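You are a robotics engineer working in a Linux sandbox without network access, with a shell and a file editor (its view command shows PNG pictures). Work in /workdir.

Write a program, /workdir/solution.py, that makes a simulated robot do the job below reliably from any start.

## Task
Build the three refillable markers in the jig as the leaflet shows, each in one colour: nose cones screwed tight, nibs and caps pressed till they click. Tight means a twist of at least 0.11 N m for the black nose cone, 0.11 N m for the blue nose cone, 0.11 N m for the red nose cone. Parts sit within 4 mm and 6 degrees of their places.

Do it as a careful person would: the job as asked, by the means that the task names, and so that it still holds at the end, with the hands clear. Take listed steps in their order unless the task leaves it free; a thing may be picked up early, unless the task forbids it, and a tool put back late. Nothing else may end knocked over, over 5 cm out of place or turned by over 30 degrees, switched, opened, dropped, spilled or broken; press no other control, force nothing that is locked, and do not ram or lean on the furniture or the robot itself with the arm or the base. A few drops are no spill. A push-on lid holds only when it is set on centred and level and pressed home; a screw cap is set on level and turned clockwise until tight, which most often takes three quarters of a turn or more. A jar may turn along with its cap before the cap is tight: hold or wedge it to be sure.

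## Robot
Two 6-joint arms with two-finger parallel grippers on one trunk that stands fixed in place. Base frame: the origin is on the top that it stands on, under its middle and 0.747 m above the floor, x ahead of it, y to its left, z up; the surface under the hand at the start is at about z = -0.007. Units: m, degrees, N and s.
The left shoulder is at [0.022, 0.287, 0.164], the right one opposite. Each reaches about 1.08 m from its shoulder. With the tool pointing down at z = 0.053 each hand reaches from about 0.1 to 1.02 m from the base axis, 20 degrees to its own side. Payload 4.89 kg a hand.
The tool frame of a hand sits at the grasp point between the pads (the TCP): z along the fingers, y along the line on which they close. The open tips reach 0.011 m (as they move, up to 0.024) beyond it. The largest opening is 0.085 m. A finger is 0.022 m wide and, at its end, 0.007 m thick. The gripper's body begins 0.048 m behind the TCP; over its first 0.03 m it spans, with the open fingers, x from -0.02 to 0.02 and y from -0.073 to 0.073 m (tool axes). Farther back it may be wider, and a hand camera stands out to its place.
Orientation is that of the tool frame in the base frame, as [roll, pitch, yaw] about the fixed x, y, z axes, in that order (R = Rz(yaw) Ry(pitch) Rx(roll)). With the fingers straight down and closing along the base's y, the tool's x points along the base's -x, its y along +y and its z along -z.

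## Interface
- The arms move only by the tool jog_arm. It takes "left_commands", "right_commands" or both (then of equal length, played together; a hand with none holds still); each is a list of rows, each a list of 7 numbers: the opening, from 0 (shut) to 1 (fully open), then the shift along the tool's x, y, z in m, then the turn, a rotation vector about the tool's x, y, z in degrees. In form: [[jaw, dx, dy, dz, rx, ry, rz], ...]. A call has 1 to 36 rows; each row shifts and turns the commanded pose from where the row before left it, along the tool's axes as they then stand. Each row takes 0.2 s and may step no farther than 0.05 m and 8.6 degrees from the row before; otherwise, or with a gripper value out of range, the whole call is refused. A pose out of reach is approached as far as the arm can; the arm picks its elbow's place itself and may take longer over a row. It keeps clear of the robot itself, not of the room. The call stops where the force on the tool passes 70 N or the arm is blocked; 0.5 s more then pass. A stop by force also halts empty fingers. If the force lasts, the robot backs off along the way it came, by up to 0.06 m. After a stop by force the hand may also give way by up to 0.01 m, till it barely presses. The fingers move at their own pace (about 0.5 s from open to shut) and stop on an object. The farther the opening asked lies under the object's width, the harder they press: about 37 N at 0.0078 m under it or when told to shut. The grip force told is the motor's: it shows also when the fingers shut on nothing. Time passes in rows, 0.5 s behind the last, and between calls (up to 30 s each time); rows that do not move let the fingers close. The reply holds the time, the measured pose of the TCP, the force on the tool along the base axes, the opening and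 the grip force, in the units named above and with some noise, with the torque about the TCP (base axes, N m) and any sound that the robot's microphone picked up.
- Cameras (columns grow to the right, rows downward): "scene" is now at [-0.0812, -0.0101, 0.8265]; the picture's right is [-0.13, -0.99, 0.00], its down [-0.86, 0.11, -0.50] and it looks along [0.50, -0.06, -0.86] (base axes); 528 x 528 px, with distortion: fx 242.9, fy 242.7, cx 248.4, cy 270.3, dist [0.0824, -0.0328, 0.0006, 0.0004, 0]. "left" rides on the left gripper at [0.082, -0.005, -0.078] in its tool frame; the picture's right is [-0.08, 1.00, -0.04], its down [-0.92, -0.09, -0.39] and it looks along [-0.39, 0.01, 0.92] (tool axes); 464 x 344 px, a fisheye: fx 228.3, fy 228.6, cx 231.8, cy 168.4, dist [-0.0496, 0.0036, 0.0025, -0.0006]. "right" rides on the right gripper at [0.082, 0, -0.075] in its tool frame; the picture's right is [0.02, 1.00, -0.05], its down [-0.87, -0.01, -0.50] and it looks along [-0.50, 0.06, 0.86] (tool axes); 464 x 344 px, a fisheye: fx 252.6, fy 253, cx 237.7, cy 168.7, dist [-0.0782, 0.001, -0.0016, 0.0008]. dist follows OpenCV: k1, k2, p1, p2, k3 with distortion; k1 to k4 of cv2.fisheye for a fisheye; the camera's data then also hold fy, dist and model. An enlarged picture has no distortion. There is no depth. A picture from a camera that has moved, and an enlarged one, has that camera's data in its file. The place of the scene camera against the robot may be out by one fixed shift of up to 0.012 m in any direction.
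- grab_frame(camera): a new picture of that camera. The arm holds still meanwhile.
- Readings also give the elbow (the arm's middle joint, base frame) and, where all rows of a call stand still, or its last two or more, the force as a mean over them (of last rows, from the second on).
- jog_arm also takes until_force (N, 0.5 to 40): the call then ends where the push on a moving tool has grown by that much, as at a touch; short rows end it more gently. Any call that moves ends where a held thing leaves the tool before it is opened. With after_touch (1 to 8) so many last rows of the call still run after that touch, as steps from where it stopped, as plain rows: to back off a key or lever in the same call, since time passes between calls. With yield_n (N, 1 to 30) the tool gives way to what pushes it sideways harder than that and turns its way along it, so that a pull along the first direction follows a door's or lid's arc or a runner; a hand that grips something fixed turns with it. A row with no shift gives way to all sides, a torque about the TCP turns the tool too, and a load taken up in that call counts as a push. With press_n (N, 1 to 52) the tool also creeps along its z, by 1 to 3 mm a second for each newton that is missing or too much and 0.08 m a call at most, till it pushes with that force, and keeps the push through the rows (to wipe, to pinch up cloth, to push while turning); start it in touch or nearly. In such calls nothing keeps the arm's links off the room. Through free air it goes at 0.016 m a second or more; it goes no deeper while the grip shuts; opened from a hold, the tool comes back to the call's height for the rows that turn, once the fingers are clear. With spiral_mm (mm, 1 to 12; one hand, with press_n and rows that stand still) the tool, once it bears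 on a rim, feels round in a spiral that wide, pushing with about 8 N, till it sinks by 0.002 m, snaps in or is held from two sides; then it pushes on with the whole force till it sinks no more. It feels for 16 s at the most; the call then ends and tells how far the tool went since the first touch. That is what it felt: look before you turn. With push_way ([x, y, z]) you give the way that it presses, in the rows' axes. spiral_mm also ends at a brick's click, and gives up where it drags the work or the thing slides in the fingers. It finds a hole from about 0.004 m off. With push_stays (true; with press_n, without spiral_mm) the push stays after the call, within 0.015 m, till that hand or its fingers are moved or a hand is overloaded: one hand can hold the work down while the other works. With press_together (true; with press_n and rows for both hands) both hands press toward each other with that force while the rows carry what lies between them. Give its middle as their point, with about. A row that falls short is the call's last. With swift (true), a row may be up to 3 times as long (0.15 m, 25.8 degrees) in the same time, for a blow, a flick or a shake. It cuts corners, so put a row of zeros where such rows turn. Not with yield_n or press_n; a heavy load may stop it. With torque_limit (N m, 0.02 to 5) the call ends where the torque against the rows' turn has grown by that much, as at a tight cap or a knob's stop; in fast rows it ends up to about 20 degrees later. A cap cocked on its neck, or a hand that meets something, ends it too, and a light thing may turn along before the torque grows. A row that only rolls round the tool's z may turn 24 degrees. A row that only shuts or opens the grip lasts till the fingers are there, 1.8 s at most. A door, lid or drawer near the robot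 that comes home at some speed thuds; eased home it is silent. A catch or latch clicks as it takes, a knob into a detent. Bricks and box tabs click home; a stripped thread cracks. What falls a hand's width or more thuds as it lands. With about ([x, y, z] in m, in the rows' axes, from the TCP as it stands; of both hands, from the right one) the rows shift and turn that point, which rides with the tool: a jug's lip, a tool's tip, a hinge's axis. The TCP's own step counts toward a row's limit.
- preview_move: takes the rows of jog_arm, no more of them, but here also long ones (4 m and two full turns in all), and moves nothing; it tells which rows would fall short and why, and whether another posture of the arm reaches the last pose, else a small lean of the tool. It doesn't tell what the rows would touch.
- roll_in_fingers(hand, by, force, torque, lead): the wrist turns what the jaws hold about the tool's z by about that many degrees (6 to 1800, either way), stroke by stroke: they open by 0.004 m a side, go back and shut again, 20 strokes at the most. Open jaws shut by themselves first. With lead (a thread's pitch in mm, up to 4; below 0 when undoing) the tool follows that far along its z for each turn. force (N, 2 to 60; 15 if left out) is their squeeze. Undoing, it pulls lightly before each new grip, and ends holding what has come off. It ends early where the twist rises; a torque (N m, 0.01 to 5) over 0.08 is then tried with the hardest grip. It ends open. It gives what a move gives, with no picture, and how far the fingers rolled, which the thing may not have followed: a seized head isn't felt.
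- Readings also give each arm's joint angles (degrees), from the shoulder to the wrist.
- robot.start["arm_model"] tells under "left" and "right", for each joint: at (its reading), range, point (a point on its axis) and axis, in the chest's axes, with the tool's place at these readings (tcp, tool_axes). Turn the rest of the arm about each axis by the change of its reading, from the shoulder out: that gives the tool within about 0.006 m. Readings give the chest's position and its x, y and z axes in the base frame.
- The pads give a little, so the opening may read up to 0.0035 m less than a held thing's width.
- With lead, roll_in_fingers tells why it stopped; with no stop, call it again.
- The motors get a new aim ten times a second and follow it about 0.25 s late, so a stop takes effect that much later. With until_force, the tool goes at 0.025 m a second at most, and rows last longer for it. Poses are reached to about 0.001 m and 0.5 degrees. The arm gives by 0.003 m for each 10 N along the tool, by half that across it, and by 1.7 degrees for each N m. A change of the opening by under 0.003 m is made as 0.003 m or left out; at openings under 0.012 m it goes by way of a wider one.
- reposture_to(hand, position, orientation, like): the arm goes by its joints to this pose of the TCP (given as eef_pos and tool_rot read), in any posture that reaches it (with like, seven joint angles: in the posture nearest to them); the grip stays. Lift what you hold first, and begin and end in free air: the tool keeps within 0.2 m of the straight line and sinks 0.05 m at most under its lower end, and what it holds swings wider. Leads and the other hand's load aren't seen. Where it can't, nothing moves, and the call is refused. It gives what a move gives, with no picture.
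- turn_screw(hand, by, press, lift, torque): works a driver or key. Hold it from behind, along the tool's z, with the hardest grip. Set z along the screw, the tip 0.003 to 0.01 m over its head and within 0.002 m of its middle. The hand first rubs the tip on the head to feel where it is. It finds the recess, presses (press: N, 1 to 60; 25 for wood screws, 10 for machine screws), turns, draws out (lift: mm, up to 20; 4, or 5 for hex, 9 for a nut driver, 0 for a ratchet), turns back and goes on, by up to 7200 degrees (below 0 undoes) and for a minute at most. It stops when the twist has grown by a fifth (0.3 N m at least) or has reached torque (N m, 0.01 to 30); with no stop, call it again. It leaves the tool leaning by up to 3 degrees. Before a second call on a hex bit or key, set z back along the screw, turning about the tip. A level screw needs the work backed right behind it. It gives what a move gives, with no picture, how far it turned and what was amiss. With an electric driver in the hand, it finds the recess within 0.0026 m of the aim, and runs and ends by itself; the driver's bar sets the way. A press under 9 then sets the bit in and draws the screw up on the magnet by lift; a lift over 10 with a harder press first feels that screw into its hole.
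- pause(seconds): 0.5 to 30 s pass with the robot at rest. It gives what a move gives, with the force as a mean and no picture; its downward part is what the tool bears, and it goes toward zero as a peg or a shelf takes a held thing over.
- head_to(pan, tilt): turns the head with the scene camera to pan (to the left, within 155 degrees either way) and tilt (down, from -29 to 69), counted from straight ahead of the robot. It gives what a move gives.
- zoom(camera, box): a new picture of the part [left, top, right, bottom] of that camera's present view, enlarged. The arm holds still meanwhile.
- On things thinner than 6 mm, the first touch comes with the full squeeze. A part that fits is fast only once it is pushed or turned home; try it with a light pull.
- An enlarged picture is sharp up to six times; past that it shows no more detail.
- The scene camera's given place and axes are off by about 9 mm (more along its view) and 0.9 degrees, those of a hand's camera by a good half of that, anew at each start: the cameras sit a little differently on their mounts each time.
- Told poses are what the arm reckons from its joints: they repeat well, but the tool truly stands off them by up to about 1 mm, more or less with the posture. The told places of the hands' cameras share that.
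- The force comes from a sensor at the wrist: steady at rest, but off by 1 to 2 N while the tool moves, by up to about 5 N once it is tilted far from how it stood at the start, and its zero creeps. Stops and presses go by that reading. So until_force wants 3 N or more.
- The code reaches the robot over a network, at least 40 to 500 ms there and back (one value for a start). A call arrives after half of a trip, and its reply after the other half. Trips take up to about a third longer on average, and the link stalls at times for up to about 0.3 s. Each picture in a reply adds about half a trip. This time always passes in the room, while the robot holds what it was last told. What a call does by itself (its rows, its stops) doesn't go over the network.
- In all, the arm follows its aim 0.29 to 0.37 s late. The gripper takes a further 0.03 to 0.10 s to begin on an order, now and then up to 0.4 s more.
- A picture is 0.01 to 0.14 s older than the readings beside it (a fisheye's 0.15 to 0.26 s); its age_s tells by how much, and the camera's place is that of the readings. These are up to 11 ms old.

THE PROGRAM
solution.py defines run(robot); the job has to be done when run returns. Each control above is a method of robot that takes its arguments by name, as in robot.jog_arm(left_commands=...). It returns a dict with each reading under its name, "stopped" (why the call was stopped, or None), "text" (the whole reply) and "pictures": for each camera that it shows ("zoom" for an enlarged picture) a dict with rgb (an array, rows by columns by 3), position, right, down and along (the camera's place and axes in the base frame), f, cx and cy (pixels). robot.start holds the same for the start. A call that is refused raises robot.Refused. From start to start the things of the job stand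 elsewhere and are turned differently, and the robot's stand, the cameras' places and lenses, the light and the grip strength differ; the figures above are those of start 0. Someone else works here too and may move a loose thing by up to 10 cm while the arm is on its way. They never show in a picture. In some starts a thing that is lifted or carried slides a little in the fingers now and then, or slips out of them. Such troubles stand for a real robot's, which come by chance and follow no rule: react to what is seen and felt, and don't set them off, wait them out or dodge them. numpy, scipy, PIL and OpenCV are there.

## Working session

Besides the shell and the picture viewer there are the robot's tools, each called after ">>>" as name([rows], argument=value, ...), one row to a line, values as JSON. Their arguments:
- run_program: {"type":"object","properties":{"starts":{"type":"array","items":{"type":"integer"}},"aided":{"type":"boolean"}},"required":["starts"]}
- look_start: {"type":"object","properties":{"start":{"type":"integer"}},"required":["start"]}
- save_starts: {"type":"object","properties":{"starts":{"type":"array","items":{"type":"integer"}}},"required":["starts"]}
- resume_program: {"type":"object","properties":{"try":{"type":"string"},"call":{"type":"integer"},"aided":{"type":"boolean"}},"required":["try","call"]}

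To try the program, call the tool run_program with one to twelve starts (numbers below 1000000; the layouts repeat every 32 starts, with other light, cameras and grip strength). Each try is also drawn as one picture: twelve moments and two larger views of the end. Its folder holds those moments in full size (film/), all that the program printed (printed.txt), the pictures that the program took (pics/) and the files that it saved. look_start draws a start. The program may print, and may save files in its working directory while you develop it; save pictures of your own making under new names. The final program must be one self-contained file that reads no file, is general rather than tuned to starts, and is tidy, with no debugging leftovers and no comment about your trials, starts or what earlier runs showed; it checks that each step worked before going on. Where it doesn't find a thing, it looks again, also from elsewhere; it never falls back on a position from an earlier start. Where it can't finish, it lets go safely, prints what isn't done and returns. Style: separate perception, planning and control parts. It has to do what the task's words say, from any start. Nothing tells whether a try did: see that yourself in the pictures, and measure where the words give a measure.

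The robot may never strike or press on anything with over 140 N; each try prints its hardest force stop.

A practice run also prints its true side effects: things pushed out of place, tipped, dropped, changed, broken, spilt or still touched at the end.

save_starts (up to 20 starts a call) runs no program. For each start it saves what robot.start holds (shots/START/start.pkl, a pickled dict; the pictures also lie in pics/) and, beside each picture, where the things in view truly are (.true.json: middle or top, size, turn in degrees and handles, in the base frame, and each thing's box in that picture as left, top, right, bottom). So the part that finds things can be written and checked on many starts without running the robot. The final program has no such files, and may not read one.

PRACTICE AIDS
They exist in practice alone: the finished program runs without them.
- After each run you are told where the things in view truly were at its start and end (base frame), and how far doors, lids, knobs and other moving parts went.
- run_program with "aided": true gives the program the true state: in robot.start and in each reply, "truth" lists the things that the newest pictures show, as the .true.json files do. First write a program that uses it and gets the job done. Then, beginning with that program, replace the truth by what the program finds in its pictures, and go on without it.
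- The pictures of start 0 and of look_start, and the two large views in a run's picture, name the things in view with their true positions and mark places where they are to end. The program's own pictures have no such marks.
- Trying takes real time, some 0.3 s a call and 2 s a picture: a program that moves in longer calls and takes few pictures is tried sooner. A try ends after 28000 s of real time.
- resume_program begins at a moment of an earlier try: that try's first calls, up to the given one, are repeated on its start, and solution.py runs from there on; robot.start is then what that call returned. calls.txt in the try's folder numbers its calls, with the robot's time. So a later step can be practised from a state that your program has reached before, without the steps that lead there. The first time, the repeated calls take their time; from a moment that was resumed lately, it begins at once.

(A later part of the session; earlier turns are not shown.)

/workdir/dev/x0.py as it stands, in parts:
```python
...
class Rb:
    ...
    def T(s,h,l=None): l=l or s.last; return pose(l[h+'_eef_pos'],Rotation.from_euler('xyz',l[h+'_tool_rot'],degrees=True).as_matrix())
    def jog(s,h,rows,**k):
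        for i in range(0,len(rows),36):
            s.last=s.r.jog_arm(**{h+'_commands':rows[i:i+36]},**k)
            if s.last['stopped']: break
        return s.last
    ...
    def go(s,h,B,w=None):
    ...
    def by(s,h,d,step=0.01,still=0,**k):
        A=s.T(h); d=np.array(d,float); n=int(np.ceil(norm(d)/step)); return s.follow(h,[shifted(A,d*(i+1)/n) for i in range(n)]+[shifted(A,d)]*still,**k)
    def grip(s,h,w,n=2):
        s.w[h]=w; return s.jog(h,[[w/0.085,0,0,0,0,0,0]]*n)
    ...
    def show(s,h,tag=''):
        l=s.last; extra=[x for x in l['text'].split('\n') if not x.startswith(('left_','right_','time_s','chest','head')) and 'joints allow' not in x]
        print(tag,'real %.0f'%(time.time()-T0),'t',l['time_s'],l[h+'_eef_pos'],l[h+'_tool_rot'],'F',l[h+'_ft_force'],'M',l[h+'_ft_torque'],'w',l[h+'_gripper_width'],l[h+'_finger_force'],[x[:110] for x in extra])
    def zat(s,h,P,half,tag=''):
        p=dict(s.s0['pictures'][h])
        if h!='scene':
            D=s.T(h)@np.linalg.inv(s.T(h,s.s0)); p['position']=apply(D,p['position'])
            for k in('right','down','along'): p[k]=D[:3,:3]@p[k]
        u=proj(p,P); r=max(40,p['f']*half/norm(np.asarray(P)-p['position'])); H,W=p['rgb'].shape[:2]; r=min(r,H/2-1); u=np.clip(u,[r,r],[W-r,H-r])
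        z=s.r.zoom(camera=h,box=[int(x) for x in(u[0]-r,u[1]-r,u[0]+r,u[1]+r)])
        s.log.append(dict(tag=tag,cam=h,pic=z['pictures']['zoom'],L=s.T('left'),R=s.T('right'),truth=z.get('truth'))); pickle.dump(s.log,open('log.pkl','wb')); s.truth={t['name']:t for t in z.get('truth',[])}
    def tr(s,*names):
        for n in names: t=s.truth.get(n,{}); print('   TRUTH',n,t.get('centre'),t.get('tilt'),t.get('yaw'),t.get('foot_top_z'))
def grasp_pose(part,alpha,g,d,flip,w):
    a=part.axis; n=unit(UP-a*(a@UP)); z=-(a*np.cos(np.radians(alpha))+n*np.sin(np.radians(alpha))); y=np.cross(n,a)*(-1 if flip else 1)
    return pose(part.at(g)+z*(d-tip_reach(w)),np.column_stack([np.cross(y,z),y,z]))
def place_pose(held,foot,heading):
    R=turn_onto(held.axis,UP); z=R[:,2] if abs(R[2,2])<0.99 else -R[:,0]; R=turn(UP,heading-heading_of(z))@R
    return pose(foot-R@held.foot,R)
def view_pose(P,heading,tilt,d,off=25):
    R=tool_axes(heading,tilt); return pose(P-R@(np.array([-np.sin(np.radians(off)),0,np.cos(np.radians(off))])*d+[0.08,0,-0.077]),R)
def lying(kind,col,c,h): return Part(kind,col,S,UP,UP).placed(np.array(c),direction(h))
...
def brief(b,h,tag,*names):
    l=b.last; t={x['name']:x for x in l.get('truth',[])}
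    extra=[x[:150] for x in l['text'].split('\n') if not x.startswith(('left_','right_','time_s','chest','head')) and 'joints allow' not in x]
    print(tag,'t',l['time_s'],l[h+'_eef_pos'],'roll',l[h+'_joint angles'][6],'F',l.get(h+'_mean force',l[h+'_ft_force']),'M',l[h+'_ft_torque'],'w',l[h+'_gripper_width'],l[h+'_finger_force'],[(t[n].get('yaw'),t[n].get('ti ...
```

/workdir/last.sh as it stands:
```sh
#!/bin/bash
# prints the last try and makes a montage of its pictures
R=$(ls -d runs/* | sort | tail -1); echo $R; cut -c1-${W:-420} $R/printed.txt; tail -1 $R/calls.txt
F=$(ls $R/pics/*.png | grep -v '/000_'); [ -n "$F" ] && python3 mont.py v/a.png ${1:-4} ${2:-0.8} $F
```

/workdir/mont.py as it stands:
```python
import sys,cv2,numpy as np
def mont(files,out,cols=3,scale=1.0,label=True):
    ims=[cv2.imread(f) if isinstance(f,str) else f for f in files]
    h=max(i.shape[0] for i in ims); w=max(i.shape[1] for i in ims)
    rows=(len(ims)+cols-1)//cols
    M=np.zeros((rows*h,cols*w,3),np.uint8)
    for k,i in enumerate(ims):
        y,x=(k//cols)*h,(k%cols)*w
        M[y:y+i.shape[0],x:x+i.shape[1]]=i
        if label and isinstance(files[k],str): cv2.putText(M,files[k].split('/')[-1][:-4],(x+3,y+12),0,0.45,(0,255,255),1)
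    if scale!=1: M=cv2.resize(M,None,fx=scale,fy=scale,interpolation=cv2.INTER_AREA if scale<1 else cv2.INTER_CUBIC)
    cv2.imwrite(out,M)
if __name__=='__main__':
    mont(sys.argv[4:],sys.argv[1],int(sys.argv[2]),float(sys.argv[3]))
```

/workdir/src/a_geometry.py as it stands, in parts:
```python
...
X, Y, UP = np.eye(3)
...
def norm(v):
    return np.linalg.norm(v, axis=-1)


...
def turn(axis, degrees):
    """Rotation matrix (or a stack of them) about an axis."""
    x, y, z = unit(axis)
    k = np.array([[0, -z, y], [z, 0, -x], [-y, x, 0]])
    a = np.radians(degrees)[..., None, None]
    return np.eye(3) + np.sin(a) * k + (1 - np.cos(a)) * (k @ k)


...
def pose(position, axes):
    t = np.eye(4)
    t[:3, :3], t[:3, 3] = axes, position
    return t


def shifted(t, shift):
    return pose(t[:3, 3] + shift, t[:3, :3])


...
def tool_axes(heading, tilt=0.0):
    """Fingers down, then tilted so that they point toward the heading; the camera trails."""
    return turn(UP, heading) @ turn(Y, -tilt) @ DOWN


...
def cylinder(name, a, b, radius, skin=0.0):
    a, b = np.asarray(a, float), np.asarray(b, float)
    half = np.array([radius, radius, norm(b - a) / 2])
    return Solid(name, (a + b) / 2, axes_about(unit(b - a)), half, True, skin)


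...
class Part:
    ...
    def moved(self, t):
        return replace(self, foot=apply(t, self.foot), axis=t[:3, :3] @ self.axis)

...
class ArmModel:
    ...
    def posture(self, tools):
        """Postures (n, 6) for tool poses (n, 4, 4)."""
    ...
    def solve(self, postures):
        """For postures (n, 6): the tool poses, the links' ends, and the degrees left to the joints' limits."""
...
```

>>> resume_program(try="runs/015_start0", call=178, aided=true)

```text
start 0: the program ran to its end; ended at 478 s after 42 calls; force stops 0; side effects: rm barrel red is still touched; rm nose red is still touched; picture: runs/020_start0/film.png
truly, at the start (base frame, m): black barrel middle [0.204, 0.18, 0.021], turned 101.0 degrees; black ink cartridge middle [0.361, 0.148, 0.057], turned -127.0 degrees; blue barrel middle [0.192, 0.24, 0.021], turned 101.0 degrees; blue ink cartridge middle [0.349, 0.209, 0.057], turned 94.0 degrees; red barrel middle [0.216, 0.119, 0.021], turned 101.0 degrees; red ink cartridge middle [0.337, 0.269, 0.057], turned -143.0 degrees; black nose cone middle [0.238, -0.262, 0.016], turned -108.0 degrees; black felt nib middle [0.431, 0.001, 0.006], turned 74.0 degrees; black broad cap middle [0.467, -0.322, 0.015], turned 8.0 degrees; blue nose cone middle [0.317, -0.244, 0.016], turned 50.0 degrees; blue felt nib middle [0.368, -0.418, -0.002], turned 21.0 degrees; blue broad cap middle [0.33, -0.308, 0.015], turned -4.0 degrees; red nose cone middle [0.414, -0.236, 0.016], turned -148.0 degrees; red felt nib middle [0.568, -0.339, -0.002], turned -17.0 degrees; red broad cap middle [0.508, -0.166, 0.015], turned 46.0 degrees; refillable marker leaflet middle [0.552, 0.256, 0.126], turned -80.0 degrees
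truly, at the end (base frame, m): black barrel middle [0.204, 0.18, 0.021], turned 101.0 degrees; black ink cartridge middle [0.361, 0.148, 0.057], turned -127.0 degrees; blue barrel middle [0.192, 0.241, 0.021], turned 101.0 degrees; blue ink cartridge middle [0.349, 0.209, 0.057], turned 94.0 degrees; red barrel middle [0.371, -0.113, 0.057], turned -56.0 degrees; black nose cone middle [0.242, -0.263, 0.015], turned -18.0 degrees; black felt nib middle [0.432, 0.001, 0.006], turned -13.0 degrees; black broad cap middle [0.468, -0.32, 0.015], turned 82.0 degrees; blue nose cone middle [0.315, -0.243, 0.016], turned 139.0 degrees; blue broad cap middle [0.331, -0.306, 0.015], turned 70.0 degrees; red nose cone middle [0.371, -0.113, 0.114], turned 106.0 degrees; red felt nib middle [0.568, -0.339, -0.002], turned -17.0 degrees; red broad cap middle [0.506, -0.163, 0.015], turned 128.0 degrees; marker jig middle [0.35, -0.039, 0.022], turned -79.0 degrees; marker parts board middle [0.331, -0.043, 0.014], turned -79.0 degrees; refillable marker leaflet middle [0.552, 0.256, 0.126], turned -80.0 degrees
, (-56.0, 0, [0.009, 0.105])] []
9 t 442.3 [0.3707, -0.1131, 0.1469] roll 166.6 F [0.9, -0.43, 0.32] M [0.03, -0.04, 0.05] w 0.0201 36.8 [(132.0, 0, [0.095, 0.134]), (-56.0, 0, [0.009, 0.105])] []
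0 t 448.9 [0.3708, -0.1132, 0.1469] roll 139.6 F [0.88, -0.2, 0.33] M [-0.02, -0.11, 0.02] w 0.0201 36.6 [(129.0, 0, [0.095, 0.133]), (-56.0, 0, [0.009, 0.105])] []
1 t 450.8 [0.3707, -0.1132, 0.1469] roll 142.7 F [0.93, -0.18, -0.03] M [0.0, -0.07, 0.03] w 0.0201 36.7 [(126.0, 0, [0.095, 0.133]), (-56.0, 0, [0.009, 0.105])] []
2 t 452.6 [0.3706, -0.1132, 0.1469] roll 145.4 F [0.89, -0.4, 0.16] M [0.05, -0.01, 0.1] w 0.0201 36.7 [(124.0, 0, [0.095, 0.133]), (-56.0, 0, [0.009, 0.105])] []
3 t 454.4 [0.3706, -0.1132, 0.1469] roll 148.4 F [-0.21, -0.48, 0.28] M [0.05, -0.04, 0.12] w 0.0201 36.7 [(121.0, 0, [0.095, 0.133]), (-56.0, 0, [0.009, 0.105])] []
4 t 456.2 [0.3706, -0.1132, 0.1469] roll 151.4 F [0.02, -0.35, -0.17] M [0.03, 0.0, 0.15] w 0.0201 37.4 [(118.0, 0, [0.095, 0.133]), (-56.0, 0, [0.009, 0.105])] []
5 t 458.0 [0.3706, -0.1132, 0.1469] roll 154.3 F [-0.13, -0.32, -0.23] M [0.05, -0.03, 0.17] w 0.0201 37.2 [(115.0, 0, [0.095, 0.133]), (-56.0, 0, [0.009, 0.105])] []
6 t 459.8 [0.3706, -0.1132, 0.1468] roll 157.2 F [0.12, -0.45, -0.17] M [0.04, -0.01, 0.2] w 0.0201 37.0 [(112.0, 0, [0.095, 0.133]), (-56.0, 0, [0.009, 0.105])] []
7 t 461.7 [0.3706, -0.1132, 0.1468] roll 160.4 F [0.1, -0.31, -0.06] M [0.02, -0.01, 0.21] w 0.0201 36.6 [(109.0, 0, [0.095, 0.133]), (-56.0, 0, [0.009, 0.105])] []
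8 t 463.5 [0.3707, -0.113, 0.1468] roll 163.3 F [0.21, -1.24, -0.04] M [0.0, 0.0, 0.19] w 0.0201 36.3 [(107.0, 0, [0.095, 0.133]), (-56.0, 0, [0.009, 0.105])] []
9 t 465.3 [0.3708, -0.113, 0.1468] roll 166.6 F [0.28, -0.43, -0.13] M [0.06, -0.02, 0.16] w 0.0201 36.5 [(107.0, 0, [0.095, 0.133]), (-56.0, 0, [0.009, 0.105])] []
0 t 472.0 [0.3703, -0.113, 0.1468] roll 139.4 F [0.66, 0.04, 0.05] M [-0.03, -0.05, 0.12] w 0.0197 36.7 [(107.0, 0, [0.095, 0.133]), (-56.0, 0, [0.009, 0.105])] []
1 t 473.8 [0.3703, -0.113, 0.1468] roll 142.3 F [0.43, -0.09, 0.27] M [-0.02, -0.01, 0.15] w 0.0197 37.1 [(107.0, 0, [0.095, 0.133]), (-56.0, 0, [0.009, 0.105])] []
2 t 475.6 [0.3706, -0.113, 0.1468] roll 145.4 F [0.51, -0.07, -0.08] M [-0.06, -0.1, 0.22] w 0.019 36.4 [(106.0, 0, [0.095, 0.133]), (-56.0, 0, [0.009, 0.105])] []
3 t 477.4 [0.3706, -0.113, 0.1467] roll 148.3 F [0.16, -0.1, -0.09] M [0.0, -0.04, 0.31] w 0.0197 36.5 [(106.0, 0, [0.095, 0.133]), (-56.0, 0, [0.009, 0.105])] []
```

```bash
cd /workdir && W=300 ./last.sh 4 0.8 | sed 's/\[0.009, 0.10.\]//; s/w 0.0201//' | head -20
```

```text
runs/020_start0
unload t 403.6 [0.3708, -0.113, 0.1449] roll 159.9 F [0.5, 0.5, 2.6] M [0.15, -0.02, -0.01]  36.4 [(160.0, 0, [0.095, 0.134]), (-57.0, 0, )] []
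[0.0167 0.0003]
at t 416.8 [0.3572, -0.1142, 0.0733] roll 59.9 F [-0.5, -0.1, 0.5] M [-0.01, 0.0, 0.01] w 0.0452 0.0 [(160.0, 0, [0.095, 0.134]), (-57.0, 0, )] []
hold t 418.5 [0.3571, -0.114, 0.0733] roll 59.9 F [-0.87, 0.01, 0.58] M [0.01, -0.04, 0.04] w 0.0241 36.9 [(161.0, 1, [0.095, 0.134]), (-56.0, 1, )] []
grip t 423.1 [0.3707, -0.113, 0.1471] roll 136.9 F [1.07, -0.55, 1.34] M [-0.02, -0.07, 0.01]  36.3 [(161.0, 0, [0.095, 0.134]), (-56.0, 0, )] []
0 t 425.9 [0.3706, -0.1132, 0.1471] roll 139.5 F [1.2, -0.13, 0.07] M [-0.03, -0.03, 0.02]  36.6 [(159.0, 0, [0.095, 0.134]), (-56.0, 0, )] []
1 t 427.7 [0.3702, -0.1131, 0.1471] roll 142.8 F [1.73, -0.26, 0.08] M [0.01, -0.13, 0.03]  36.9 [(156.0, 0, [0.095, 0.134]), (-56.0, 0, )] []
2 t 429.5 [0.3708, -0.1132, 0.147] roll 145.5 F [1.11, -0.02, 0.2] M [-0.02, -0.07, 0.03]  36.3 [(153.0, 0, [0.095, 0.134]), (-56.0, 0, )] []
3 t 431.4 [0.3704, -0.1131, 0.1471] roll 148.8 F [2.07, -0.33, 0.07] M [-0.01, -0.13, 0.01]  37.2 [(150.0, 0, [0.095, 0.134]), (-56.0, 0, )] []
4 t 433.2 [0.3706, -0.1131, 0.147] roll 151.8 F [0.82, -0.39, -0.23] M [0.03, -0.09, 0.03]  36.7 [(147.0, 0, [0.095, 0.134]), (-56.0, 0, )] []
5 t 435.0 [0.3707, -0.1131, 0.147] roll 154.6 F [0.93, -0.36, 0.16] M [0.07, 0.04, 0.02]  36.5 [(144.0, 0, [0.095, 0.134]), (-56.0, 0, )] []
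6 t 436.8 [0.3707, -0.1131, 0.147] roll 157.7 F [1.23, -0.4, 0.05] M [0.01, -0.22, 0.02]  37.0 [(141.0, 0, [0.095, 0.134]), (-56.0, 0, )] []
7 t 438.6 [0.3708, -0.1131, 0.1469] roll 160.7 F [0.91, -0.33, 0.0] M [0.06, -0.02, 0.03]  37.4 [(138.0, 0, [0.095, 0.134]), (-56.0, 0, )] []
8 t 440.5 [0.3708, -0.1131, 0.1469] roll 163.7 F [0.98, -0.25, 0.43] M [0.0, -0.1, 0.02]  37.4 [(135.0, 0, [0.095, 0.134]), (-56.0, 0, )] []
9 t 442.3 [0.3707, -0.1131, 0.1469] roll 166.6 F [0.9, -0.43, 0.32] M [0.03, -0.04, 0.05]  36.8 [(132.0, 0, [0.095, 0.134]), (-56.0, 0, )] []
0 t 448.9 [0.3708, -0.1132, 0.1469] roll 139.6 F [0.88, -0.2, 0.33] M [-0.02, -0.11, 0.02]  36.6 [(129.0, 0, [0.095, 0.133]), (-56.0, 0, )] []
1 t 450.8 [0.3707, -0.1132, 0.1469] roll 142.7 F [0.93, -0.18, -0.03] M [0.0, -0.07, 0.03]  36.7 [(126.0, 0, [0.095, 0.133]), (-56.0, 0, )] []
2 t 452.6 [0.3706, -0.1132, 0.1469] roll 145.4 F [0.89, -0.4, 0.16] M [0.05, -0.01, 0.1]  36.7 [(124.0, 0, [0.095, 0.133]), (-56.0, 0, )] []
3 t 454.4 [0.3706, -0.1132, 0.1469] roll 148.4 F [-0.21, -0.48, 0.28] M [0.05, -0.04, 0.12]  36.7 [(121.0, 0, [0.095, 0.133]), (-56.0, 0, )] []
```

```bash
cd /workdir && cat > dev/e13.py <<'EOF'
def run(robot):
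    b=Rb(robot); H=np.array([0.3698,-0.1135,0]); h='right'; N=('red nose cone','red barrel')
    b.by(h,UP*0.04); q=b.arm[h].posture(pose(H+UP*0.153,tool_axes(0)))[0]; q[5]=160; G=b.arm[h].solve(q)[0][0]
    b.go('left',view_pose(H+UP*0.115,-50,20,0.30,50)); b.zat('left',H+UP*0.11,0.04)
    b.go(h,shifted(G,UP*0.02),0.032); b.by(h,-UP*0.02,still=1)
    for st in range(6):
        b.grip(h,0,1); brief(b,h,'grip',*N)
        b.jog(h,[[0]*7]*3+[[0,0,0,0,0,0,20]]*16,press_n=15,torque_limit=0.07); brief(b,h,'turn',*N)
        if b.last['stopped']: break
        w=0.032/0.085; b.w[h]=0.032
        b.jog(h,[[0,0,0,-0.001,0,0,0],[w,0,0,0,0,0,0]]+[[w,0,0,0,0,0,-20]]*16); brief(b,h,'back',*N)
    if b.last[h+'_joint angles'][6]>60:
        b.jog(h,[[0,0,0,-0.001,0,0,0],[w,0,0,0,0,0,0]]+[[w,0,0,0,0,0,-20]]*8); b.grip(h,0,1)
    for lim in (0.15,0.18,0.22,0.26,0.3):
        b.jog(h,[[0]*7]*8+[[0,0,0,0,0,0,4]]*8,press_n=35,torque_limit=lim); brief(b,h,f'tight{lim}',*N)
        if not b.last['stopped']: break
    b.grip(h,0.04); b.by(h,UP*0.04); brief(b,h,'off',*N)
    # nib
    b.extra=[cylinder('m',H,H+UP*0.133,0.015)]; N=('red felt nib','red nose cone')
    p=lying('nib','red',[0.5672,-0.3393,-0.002],75)
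    G=grasp_pose(p,60,0.028,-0.002,False,0.0095)
    b.go(h,shifted(G,UP*0.05),0.025); b.zat(h,p.centre,0.04); b.by(h,-UP*0.05,step=0.005,until_force=4); b.show(h,'down'); print(G[:3,3])
    assert norm(b.T(h)[:3,3]-G[:3,3])<0.002
    b.grip(h,0); b.show(h,'grip'); b.by(h,UP*0.05); b.show(h,'up')
    held=p.moved(np.linalg.inv(G)); P=place_pose(held,H+UP*0.137,100)
    b.go(h,shifted(P,UP*0.03)); b.by(h,-UP*0.03,still=2); b.show(h,'hover'); print(held.moved(b.T(h)).centre)
    b.zat(h,H+UP*0.14,0.03); b.zat('left',H+UP*0.14,0.03); b.tr(*N)
    b.by(h,-UP*0.02,step=0.001,until_force=4); brief(b,h,'touch',*N);  print(held.moved(b.T(h)).foot)
    b.zat(h,H+UP*0.14,0.03); b.zat('left',H+UP*0.14,0.03); b.tr(*N)
EOF
cat src/a_geometry.py src/c_planning.py dev/x0.py dev/e13.py > solution.py
```

```text
(no output)
```

>>> resume_program(try="runs/012_start0", call=75, aided=true)

```text
start 0: the program ran to its end; ended at 307 s after 42 calls; force stops 0; side effects: the hand isn't clear of rm nose red; picture: runs/021_start0/film.png
truly, at the start (base frame, m): black barrel middle [0.204, 0.18, 0.021], turned 101.0 degrees; black ink cartridge middle [0.361, 0.148, 0.057], turned -127.0 degrees; blue barrel middle [0.192, 0.24, 0.021], turned 101.0 degrees; blue ink cartridge middle [0.349, 0.209, 0.057], turned 94.0 degrees; red barrel middle [0.216, 0.119, 0.021], turned 101.0 degrees; red ink cartridge middle [0.337, 0.269, 0.057], turned -143.0 degrees; black nose cone middle [0.238, -0.262, 0.016], turned -108.0 degrees; black felt nib middle [0.431, 0.001, 0.006], turned 74.0 degrees; black broad cap middle [0.467, -0.322, 0.015], turned 8.0 degrees; blue nose cone middle [0.317, -0.244, 0.016], turned 50.0 degrees; blue felt nib middle [0.368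, -0.418, -0.002], turned 21.0 degrees; blue broad cap middle [0.33, -0.308, 0.015], turned -4.0 degrees; red nose cone middle [0.414, -0.236, 0.016], turned -148.0 degrees; red felt nib middle [0.568, -0.339, -0.002], turned -17.0 degrees; red broad cap middle [0.508, -0.166, 0.015], turned 46.0 degrees; refillable marker leaflet middle [0.552, 0.256, 0.126], turned -80.0 degrees
truly, at the end (base frame, m): black barrel middle [0.204, 0.18, 0.021], turned 101.0 degrees; black ink cartridge middle [0.361, 0.148, 0.057], turned -127.0 degrees; blue barrel middle [0.192, 0.241, 0.021], turned 101.0 degrees; blue ink cartridge middle [0.349, 0.209, 0.057], turned 94.0 degrees; red barrel middle [0.37, -0.113, 0.057], turned -18.0 degrees; black nose cone middle [0.242, -0.263, 0.015], turned -18.0 degrees; black felt nib middle [0.432, 0.001, 0.006], turned -13.0 degrees; black broad cap middle [0.467, -0.32, 0.015], turned 82.0 degrees; blue nose cone middle [0.315, -0.243, 0.016], turned 139.0 degrees; blue broad cap middle [0.331, -0.306, 0.015], turned 70.0 degrees; red nose cone middle [0.37, -0.113, 0.114], turned 144.0 degrees; red broad cap middle [0.506, -0.163, 0.015], turned 128.0 degrees; marker jig middle [0.35, -0.039, 0.022], turned -79.0 degrees; marker parts board middle [0.331, -0.043, 0.014], turned -79.0 degrees; refillable marker leaflet middle [0.552, 0.256, 0.126], turned -80.0 degrees
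2 37.0 [(166.0, 1, [0.095, 0.134]), (-7.0, 1, [0.009, 0.105])] ['stopped in row 11 (right hand): the torque grew by the amount asked; the commanded pose is now the measured one']
tight0.18 t 259.4 [0.373, -0.114, 0.116] roll 65.7 F [-1.1, -1.1, 3.0] M [-0.12, 0.02, 0.0] w 0.0272 36.8 [(157.0, 2, [0.095, 0.134]), (-13.0, 2, [0.009, 0.105])] ['stopped in row 11 (right hand): the torque grew by the amount asked; the commanded pose is now the measured one']
tight0.22 t 262.5 [0.3737, -0.1144, 0.1154] roll 69.7 F [-0.4, -1.0, 3.3] M [-0.08, 0.05, -0.01] w 0.0272 36.8 [(154.0, 2, [0.095, 0.134]), (-13.0, 2, [0.009, 0.105])] ['stopped in row 11 (right hand): the torque grew by the amount asked; the commanded pose is now the measured one']
tight0.26 t 265.7 [0.3734, -0.1145, 0.1152] roll 77.6 F [-0.7, -1.2, 2.3] M [-0.06, -0.03, -0.03] w 0.0272 37.1 [(146.0, 2, [0.095, 0.134]), (-16.0, 2, [0.009, 0.105])] ['stopped in row 11 (right hand): the torque grew by the amount asked; the commanded pose is now the measured one']
tight0.3 t 268.7 [0.374, -0.1148, 0.1148] roll 79.6 F [-1.1, -1.5, 3.0] M [-0.06, 0.01, -0.02] w 0.0272 36.5 [(144.0, 3, [0.095, 0.134]), (-18.0, 3, [0.009, 0.105])] ['stopped in row 11 (right hand): the torque grew by the amount asked; the commanded pose is now the measured one']
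off t 272.1 [0.3739, -0.1148, 0.1543] roll 79.3 F [0.4, -0.1, -0.1] M [0.02, 0.06, 0.0] w 0.0401 0.1 [(144.0, 0, [0.095, 0.133]), (-18.0, 0, [0.009, 0.105])] []
down real 189 t 285.0 [0.5734, -0.3152, 0.0208] [-179.9, -30.2, -105.1] F [0.0, -0.6, 0.6] M [0.09, -0.01, 0.02] w 0.0252 0.1 []
[ 0.5737 -0.3152  0.0208]
grip real 191 t 287.1 [0.5734, -0.315, 0.0211] [-179.9, -30.2, -105.1] F [0.1, -0.5, 1.7] M [0.13, -0.02, 0.02] w 0.0 28.1 []
up real 192 t 289.1 [0.5732, -0.315, 0.0702] [-179.9, -30.1, -105.1] F [0.1, -1.1, -0.1] M [0.1, 0.01, -0.01] w 0.0 28.2 []
hover real 198 t 299.8 [0.3736, -0.1362, 0.1781] [179.6, 60.1, -80.2] F [-0.5, 0.8, -1.2] M [0.17, -0.05, -0.01] w 0.0 27.9 []
[ 0.3695 -0.1138  0.1532]
   TRUTH red felt nib [0.568, -0.341, -0.002] 90 164.0 [-0.008, 0.003]
   TRUTH red nose cone [0.37, -0.113, 0.114] 0 144.0 [0.095, 0.133]
touch t 305.8 [0.3737, -0.1367, 0.1571] roll -125.7 F [-1.0, 1.0, -1.3] M [0.15, -0.08, -0.06] w 0.0 28.5 [(164.0, 90, [-0.008, 0.003]), (144.0, 0, [0.095, 0.133])] []
[ 0.3695 -0.1142  0.116 ]
   TRUTH red felt nib [0.568, -0.341, -0.002] 90 164.0 [-0.008, 0.003]
   TRUTH red nose cone [0.37, -0.113, 0.114] 0 144.0 [0.095, 0.133]
```

```bash
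cd /workdir && W=400 ./last.sh 3 1 | sed 's/\[0.009, 0.10.\]//; s/w 0.0201//' | head -20; tail -12 runs/021*/calls.txt
```

```text
runs/021_start0
grip t 193.3 [0.3699, -0.1136, 0.1537] roll -159.8 F [0.09, -0.54, 0.65] M [0.08, -0.01, 0.02] w 0.0197 36.8 [(-66.0, 0, [0.101, 0.14]), (6.0, 0, )] []
turn t 198.9 [0.3699, -0.1132, 0.1516] roll 160.2 F [-0.2, -0.3, 12.5] M [-0.05, 0.02, 0.02] w 0.0197 36.5 [(-26.0, 0, [0.1, 0.138]), (3.0, 0, )] []
back t 203.8 [0.3693, -0.1132, 0.1467] roll -159.9 F [0.1, -0.5, -0.3] M [0.06, 0.0, -0.01] w 0.0323 0.0 [(-26.0, 0, [0.1, 0.138]), (2.0, 0, )] []
grip t 205.4 [0.3698, -0.113, 0.1497] roll -159.9 F [-0.09, -0.49, 5.86] M [0.07, -0.01, 0.01]  37.5 [(-28.0, 1, [0.099, 0.138]), (2.0, 1, )] []
turn t 211.8 [0.3705, -0.1132, 0.1473] roll 160.2 F [-1.3, -0.6, 14.9] M [-0.03, 0.14, 0.03]  36.8 [(12.0, 0, [0.098, 0.136]), (-2.0, 0, )] []
back t 216.8 [0.3701, -0.1135, 0.1461] roll -159.6 F [1.1, 1.4, 6.9] M [0.12, 0.01, -0.02] w 0.0333 1.1 [(-51.0, 2, [0.099, 0.139]), (11.0, 2, )] []
grip t 218.2 [0.3708, -0.1135, 0.1493] roll -159.7 F [1.44, 0.53, 12.9] M [0.06, -0.05, -0.01]  36.3 [(-50.0, 1, [0.099, 0.138]), (12.0, 1, )] []
turn t 225.5 [0.37, -0.1132, 0.1475] roll 160.0 F [0.4, 0.6, 14.7] M [0.01, 0.16, 0.03]  36.9 [(-9.0, 2, [0.097, 0.137]), (4.0, 2, )] []
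back t 230.3 [0.3693, -0.1133, 0.1432] roll -159.8 F [0.1, -0.2, 0.2] M [0.03, 0.01, 0.0] w 0.032 0.1 [(-9.0, 0, [0.098, 0.136]), (5.0, 0, )] []
grip t 232.1 [0.3693, -0.1134, 0.1433] roll -159.8 F [0.15, -0.32, 0.23] M [0.02, 0.01, 0.01] w 0.0269 36.3 [(-9.0, 0, [0.098, 0.136]), (5.0, 0, )] []
turn t 239.4 [0.3705, -0.1131, 0.1411] roll 160.0 F [-1.0, -1.0, 12.9] M [0.04, 0.19, 0.03] w 0.0269 36.6 [(31.0, 0, [0.096, 0.134]), (1.0, 0, )] []
back t 244.4 [0.3695, -0.1136, 0.1366] roll -159.8 F [0.2, 0.0, -0.1] M [0.0, 0.03, 0.0] w 0.032 0.0 [(31.0, 0, [0.096, 0.134]), (0.0, 0, )] []
grip t 245.8 [0.3695, -0.1137, 0.1366] roll -159.8 F [0.23, -0.1, 0.08] M [-0.06, 0.03, 0.0] w 0.0279 37.0 [(31.0, 1, [0.096, 0.135]), (0.0, 0, )] []
turn t 251.8 [0.3704, -0.1133, 0.1349] roll 56.5 F [0.2, 0.1, 1.3] M [-0.02, -0.01, 0.04] w 0.0279 37.1 [(175.0, 0, [0.095, 0.133]), (-7.0, 0, )] ['stopped in row 16 (right hand): the torque grew by the amount asked; the commanded pose is now the measured one']
tight0.15 t 256.0 [0.3719, -0.1132, 0.1202] roll 56.9 F [0.0, -0.7, 1.4] M [0.09, -0.01, 0.01] w 0.0272 37.0 [(166.0, 1, [0.095, 0.134]), (-7.0, 1, )] ['stopped in row 11 (right hand): the torque grew by the amount asked; the commanded pose is now the measured one']
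tight0.18 t 259.4 [0.373, -0.114, 0.116] roll 65.7 F [-1.1, -1.1, 3.0] M [-0.12, 0.02, 0.0] w 0.0272 36.8 [(157.0, 2, [0.095, 0.134]), (-13.0, 2, )] ['stopped in row 11 (right hand): the torque grew by the amount asked; the commanded pose is now the measured one']
tight0.22 t 262.5 [0.3737, -0.1144, 0.1154] roll 69.7 F [-0.4, -1.0, 3.3] M [-0.08, 0.05, -0.01] w 0.0272 36.8 [(154.0, 2, [0.095, 0.134]), (-13.0, 2, )] ['stopped in row 11 (right hand): the torque grew by the amount asked; the commanded pose is now the measured one']
tight0.26 t 265.7 [0.3734, -0.1145, 0.1152] roll 77.6 F [-0.7, -1.2, 2.3] M [-0.06, -0.03, -0.03] w 0.0272 37.1 [(146.0, 2, [0.095, 0.134]), (-16.0, 2, )] ['stopped in row 11 (right hand): the torque grew by the amount asked; the commanded pose is now the measured one']
tight0.3 t 268.7 [0.374, -0.1148, 0.1148] roll 79.6 F [-1.1, -1.5, 3.0] M [-0.06, 0.01, -0.02] w 0.0272 36.5 [(144.0, 3, [0.095, 0.134]), (-18.0, 3, )] ['stopped in row 11 (right hand): the torque grew by the amount asked; the commanded pose is now the measured one']
106 281.8 s zoom
107 285.0 s jog_arm
108 287.1 s jog_arm
109 289.1 s jog_arm
110 296.1 s jog_arm
111 297.8 s jog_arm
112 299.8 s jog_arm
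113 300.1 s zoom
114 300.6 s zoom
115 305.8 s jog_arm
116 306.1 s zoom
117 306.6 s zoom
```

View /workdir/v/a.png

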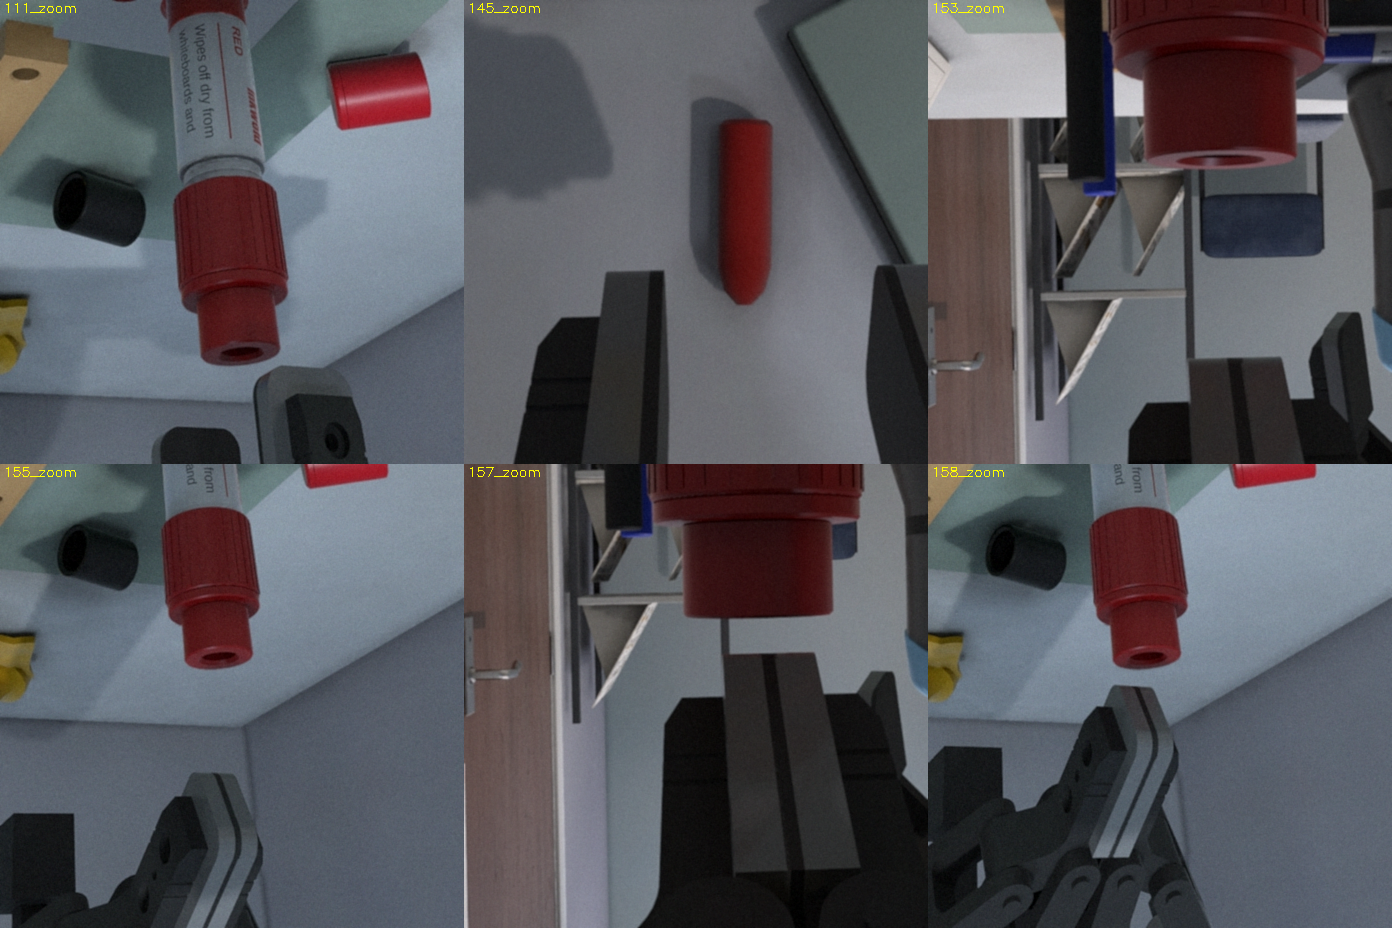

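```bash
cd /workdir && grep -n . runs/021*/calls.txt | sed -n '100,108p'; cat > dev/e14.py <<'EOF'
def run(robot):
    b=Rb(robot); H=np.array([0.3698,-0.1135,0]); h='right'
    b.extra=[cylinder('m',H,H+UP*0.133,0.015)]; N=('red felt nib','red nose cone')
    Q=np.array([0.52,-0.26,0.0])
    for tilt in (0,15,30,45):
        R=tool_axes(180,tilt)@turn(UP,180); G=pose(Q+UP*0.025-R[:,2]*0.024,R)
        b.go(h,G,0.016); b.by(h,-UP*0.04,step=0.002,until_force=4); b.by(h,UP*0.002); b.by(h,-UP*0.006,step=0.0005,until_force=3); T=b.T(h); print(tilt,'tip centre',T[:3,3]+T[:3,2]*0.024,b.last[h+'_ft_force'])
        b.by(h,UP*0.03)
    p=lying('nib','red',[0.5672,-0.3393,-0.002],75)
    G=grasp_pose(p,80,0.026,0.0018,True,0.0095)
    b.go(h,shifted(G,UP*0.05),0.022); b.zat(h,p.centre,0.04); b.by(h,-UP*0.05,step=0.005,until_force=4); b.show(h,'down'); print(G[:3,3])
    assert norm(b.T(h)[:3,3]-G[:3,3])<0.002
    b.grip(h,0); b.show(h,'grip'); b.by(h,UP*0.05); b.show(h,'up')
    held=p.moved(np.linalg.inv(G)); P=place_pose(held,H+UP*0.137,140)
    b.go(h,shifted(P,UP*0.03)); b.by(h,-UP*0.03,still=2); b.show(h,'hover'); print(held.moved(b.T(h)).centre)
    b.zat(h,H+UP*0.14,0.03); b.zat('left',H+UP*0.14,0.03); b.tr(*N)
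    b.by(h,-UP*0.02,step=0.001,until_force=4); brief(b,h,'touch',*N);  print(held.moved(b.T(h)).foot)
    b.zat(h,H+UP*0.14,0.03); b.zat('left',H+UP*0.14,0.03); b.tr(*N)
EOF
cat src/a_geometry.py src/c_planning.py dev/x0.py dev/e14.py > solution.py
```

```text
100:100 265.7 s jog_arm
101:101 268.7 s jog_arm
102:102 270.3 s jog_arm
103:103 272.1 s jog_arm
104:104 279.8 s jog_arm
105:105 281.4 s jog_arm
106:106 281.8 s zoom
107:107 285.0 s jog_arm
108:108 287.1 s jog_arm
```

>>> resume_program(try="runs/021_start0", call=103, aided=true)

```text
start 0: the program crashed; ended at 310 s after 16 calls; force stops 0; side effects: none; picture: runs/022_start0/film.png
truly, at the start (base frame, m): black barrel middle [0.204, 0.18, 0.021], turned 101.0 degrees; black ink cartridge middle [0.361, 0.148, 0.057], turned -127.0 degrees; blue barrel middle [0.192, 0.24, 0.021], turned 101.0 degrees; blue ink cartridge middle [0.349, 0.209, 0.057], turned 94.0 degrees; red barrel middle [0.216, 0.119, 0.021], turned 101.0 degrees; red ink cartridge middle [0.337, 0.269, 0.057], turned -143.0 degrees; black nose cone middle [0.238, -0.262, 0.016], turned -108.0 degrees; black felt nib middle [0.431, 0.001, 0.006], turned 74.0 degrees; black broad cap middle [0.467, -0.322, 0.015], turned 8.0 degrees; blue nose cone middle [0.317, -0.244, 0.016], turned 50.0 degrees; blue felt nib middle [0.368, -0.418, -0.002], turned 21.0 degrees; blue broad cap middle [0.33, -0.308, 0.015], turned -4.0 degrees; red nose cone middle [0.414, -0.236, 0.016], turned -148.0 degrees; red felt nib middle [0.568, -0.339, -0.002], turned -17.0 degrees; red broad cap middle [0.508, -0.166, 0.015], turned 46.0 degrees; refillable marker leaflet middle [0.552, 0.256, 0.126], turned -80.0 degrees
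truly, at the end (base frame, m): black barrel middle [0.204, 0.18, 0.021], turned 101.0 degrees; black ink cartridge middle [0.361, 0.148, 0.057], turned -127.0 degrees; blue barrel middle [0.192, 0.241, 0.021], turned 101.0 degrees; blue ink cartridge middle [0.349, 0.209, 0.057], turned 94.0 degrees; red barrel middle [0.371, -0.113, 0.057], turned -15.0 degrees; black nose cone middle [0.242, -0.263, 0.015], turned -18.0 degrees; black felt nib middle [0.432, 0.001, 0.006], turned -13.0 degrees; black broad cap middle [0.467, -0.32, 0.015], turned 82.0 degrees; blue nose cone middle [0.315, -0.243, 0.016], turned 139.0 degrees; blue felt nib middle [0.368, -0.418, -0.002], turned 21.0 degrees; blue broad cap middle [0.331, -0.306, 0.015], turned 70.0 degrees; red nose cone middle [0.371, -0.113, 0.114], turned 147.0 degrees; red felt nib middle [0.568, -0.339, -0.002], turned -17.0 degrees; red broad cap middle [0.506, -0.163, 0.015], turned 128.0 degrees; marker jig middle [0.35, -0.039, 0.022], turned -79.0 degrees; marker parts board middle [0.331, -0.043, 0.014], turned -79.0 degrees
FAR real 179 t 273.9 [0.4087, -0.1486, 0.1288] [-179.2, 0.6, 139.2] F [0.2, -0.6, -0.3] M [0.07, 0.02, 0.0] w 0.0167 0.1 ['stopped in row 4 (right hand): the held thing left the tool; the commanded pose is now the measured one']
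0 tip centre [ 0.4089 -0.1497  0.061 ] [0.0, -0.2, 0.1]
15 tip centre [ 0.52   -0.259   0.0043] [-0.7, -0.2, 0.2]
30 tip centre [ 0.5205 -0.2604  0.0072] [-0.6, -0.6, 0.0]
Traceback (most recent call last):
  File "solution.py", line 588, in run
    b.go(h,G,0.016); b.by(h,-UP*0.04,step=0.002,until_force=4); b.by(h,UP*0.002); b.by(h,-UP*0.006,step=0.0005,until_force=3); T=b.T(h); print(tilt,'tip centre',T[:3,3]+T[:3,2]*0.024,b.last[h+'_ft_force'])
    ~~~~^^^^^^^^^^^
  File "solution.py", line 533, in go
    if r is None: raise Exception(f'no route {sp.gap_at([s.T(h),B])} {sp.arm.posture(B)}')
                  ^^^^^^^^^^^^^^^^^^^^^^^^^^^^^^^^^^^^^^^^^^^^^^^^^^^^^^^^^^^^^^^^^^^^^^^^
Exception: no route [ 0.0299 -0.011 ] [[ 0.537  -0.26    0.042  44.9772  1.6172 -1.6178]]
```

```bash
cd /workdir && W=400 ./last.sh 3 1 | head -20; tail -4 runs/022*/calls.txt
```

```text
runs/022_start0
FAR real 179 t 273.9 [0.4087, -0.1486, 0.1288] [-179.2, 0.6, 139.2] F [0.2, -0.6, -0.3] M [0.07, 0.02, 0.0] w 0.0167 0.1 ['stopped in row 4 (right hand): the held thing left the tool; the commanded pose is now the measured one']
0 tip centre [ 0.4089 -0.1497  0.061 ] [0.0, -0.2, 0.1]
15 tip centre [ 0.52   -0.259   0.0043] [-0.7, -0.2, 0.2]
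30 tip centre [ 0.5205 -0.2604  0.0072] [-0.6, -0.6, 0.0]
Traceback (most recent call last):
  File "solution.py", line 588, in run
    b.go(h,G,0.016); b.by(h,-UP*0.04,step=0.002,until_force=4); b.by(h,UP*0.002); b.by(h,-UP*0.006,step=0.0005,until_force=3); T=b.T(h); print(tilt,'tip centre',T[:3,3]+T[:3,2]*0.024,b.last[h+'_ft_force'])
    ~~~~^^^^^^^^^^^
  File "solution.py", line 533, in go
    if r is None: raise Exception(f'no route {sp.gap_at([s.T(h),B])} {sp.arm.posture(B)}')
                  ^^^^^^^^^^^^^^^^^^^^^^^^^^^^^^^^^^^^^^^^^^^^^^^^^^^^^^^^^^^^^^^^^^^^^^^^
Exception: no route [ 0.0299 -0.011 ] [[ 0.537  -0.26    0.042  44.9772  1.6172 -1.6178]]
119 309.5 s jog_arm
116 304.6 s jog_arm
117 305.8 s jog_arm
118 307.9 s jog_arm
119 309.5 s jog_armls: cannot access 'runs/022_start0/pics/*.png': No such file or directory
```

View /workdir/v/a.png

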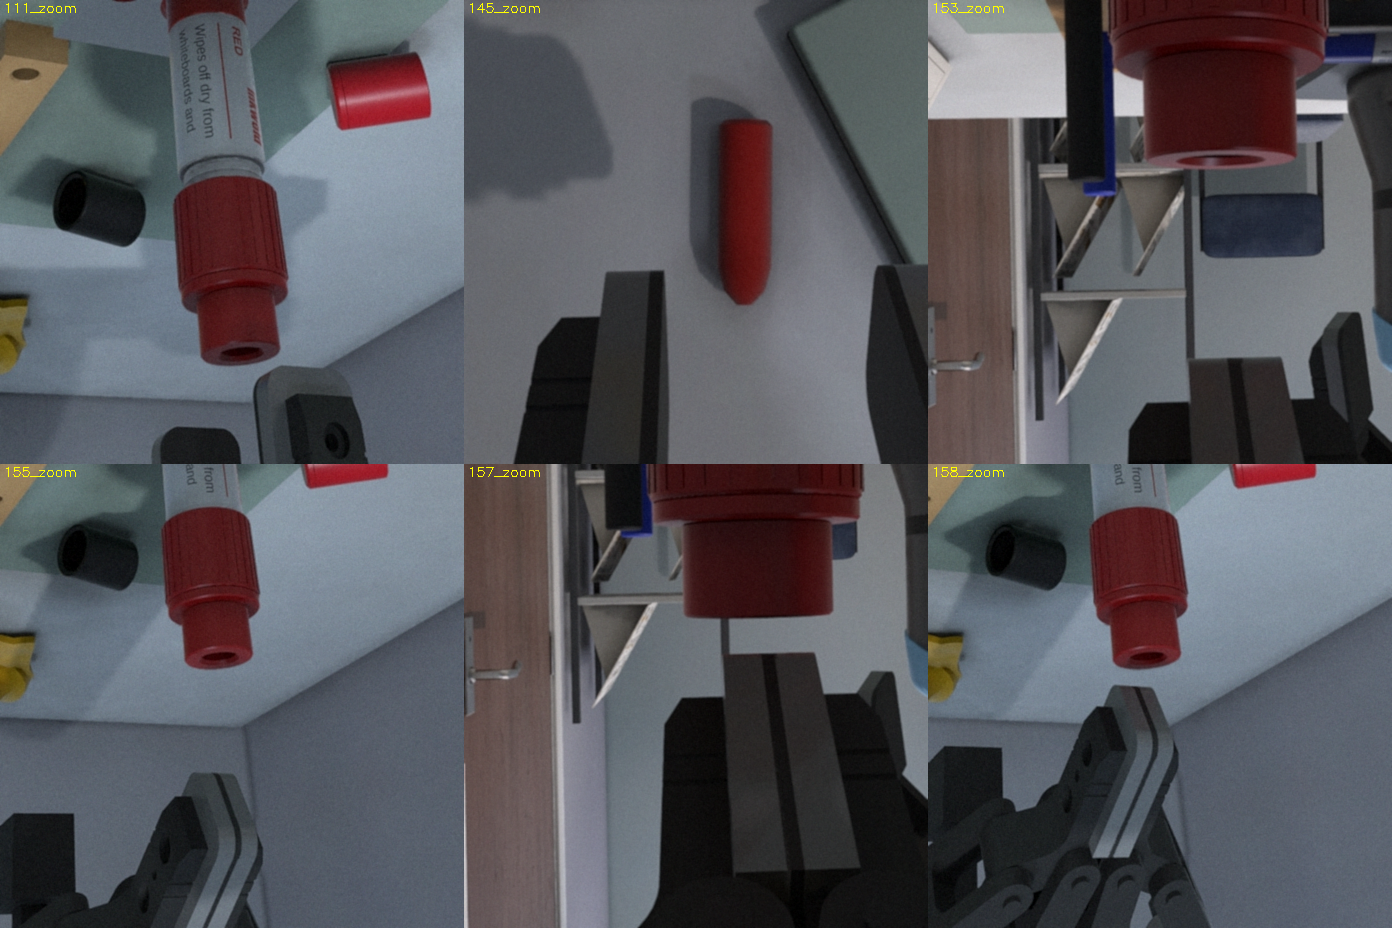

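```bash
cd /workdir && python3 - <<'EOF'
p='dev/e14.py'; s=open(p).read()
i=s.index("    Q=np"); j=s.index("    p=lying")
s=s[:i]+"    b.by(h,UP*0.04)\n"+s[j:]
s+='''    for i in range(5):
        b.by(h,-UP*0.001,step=0.0005,still=2); brief(b,h,'push',*N)
    b.by(h,UP*0.003,still=1); b.grip(h,0.025); b.by(h,UP*0.04); b.zat('left',H+UP*0.14,0.03); b.tr(*N)
'''
open(p,'w').write(s)
EOF
cat src/a_geometry.py src/c_planning.py dev/x0.py dev/e14.py > solution.py
```

```text
(no output)
```

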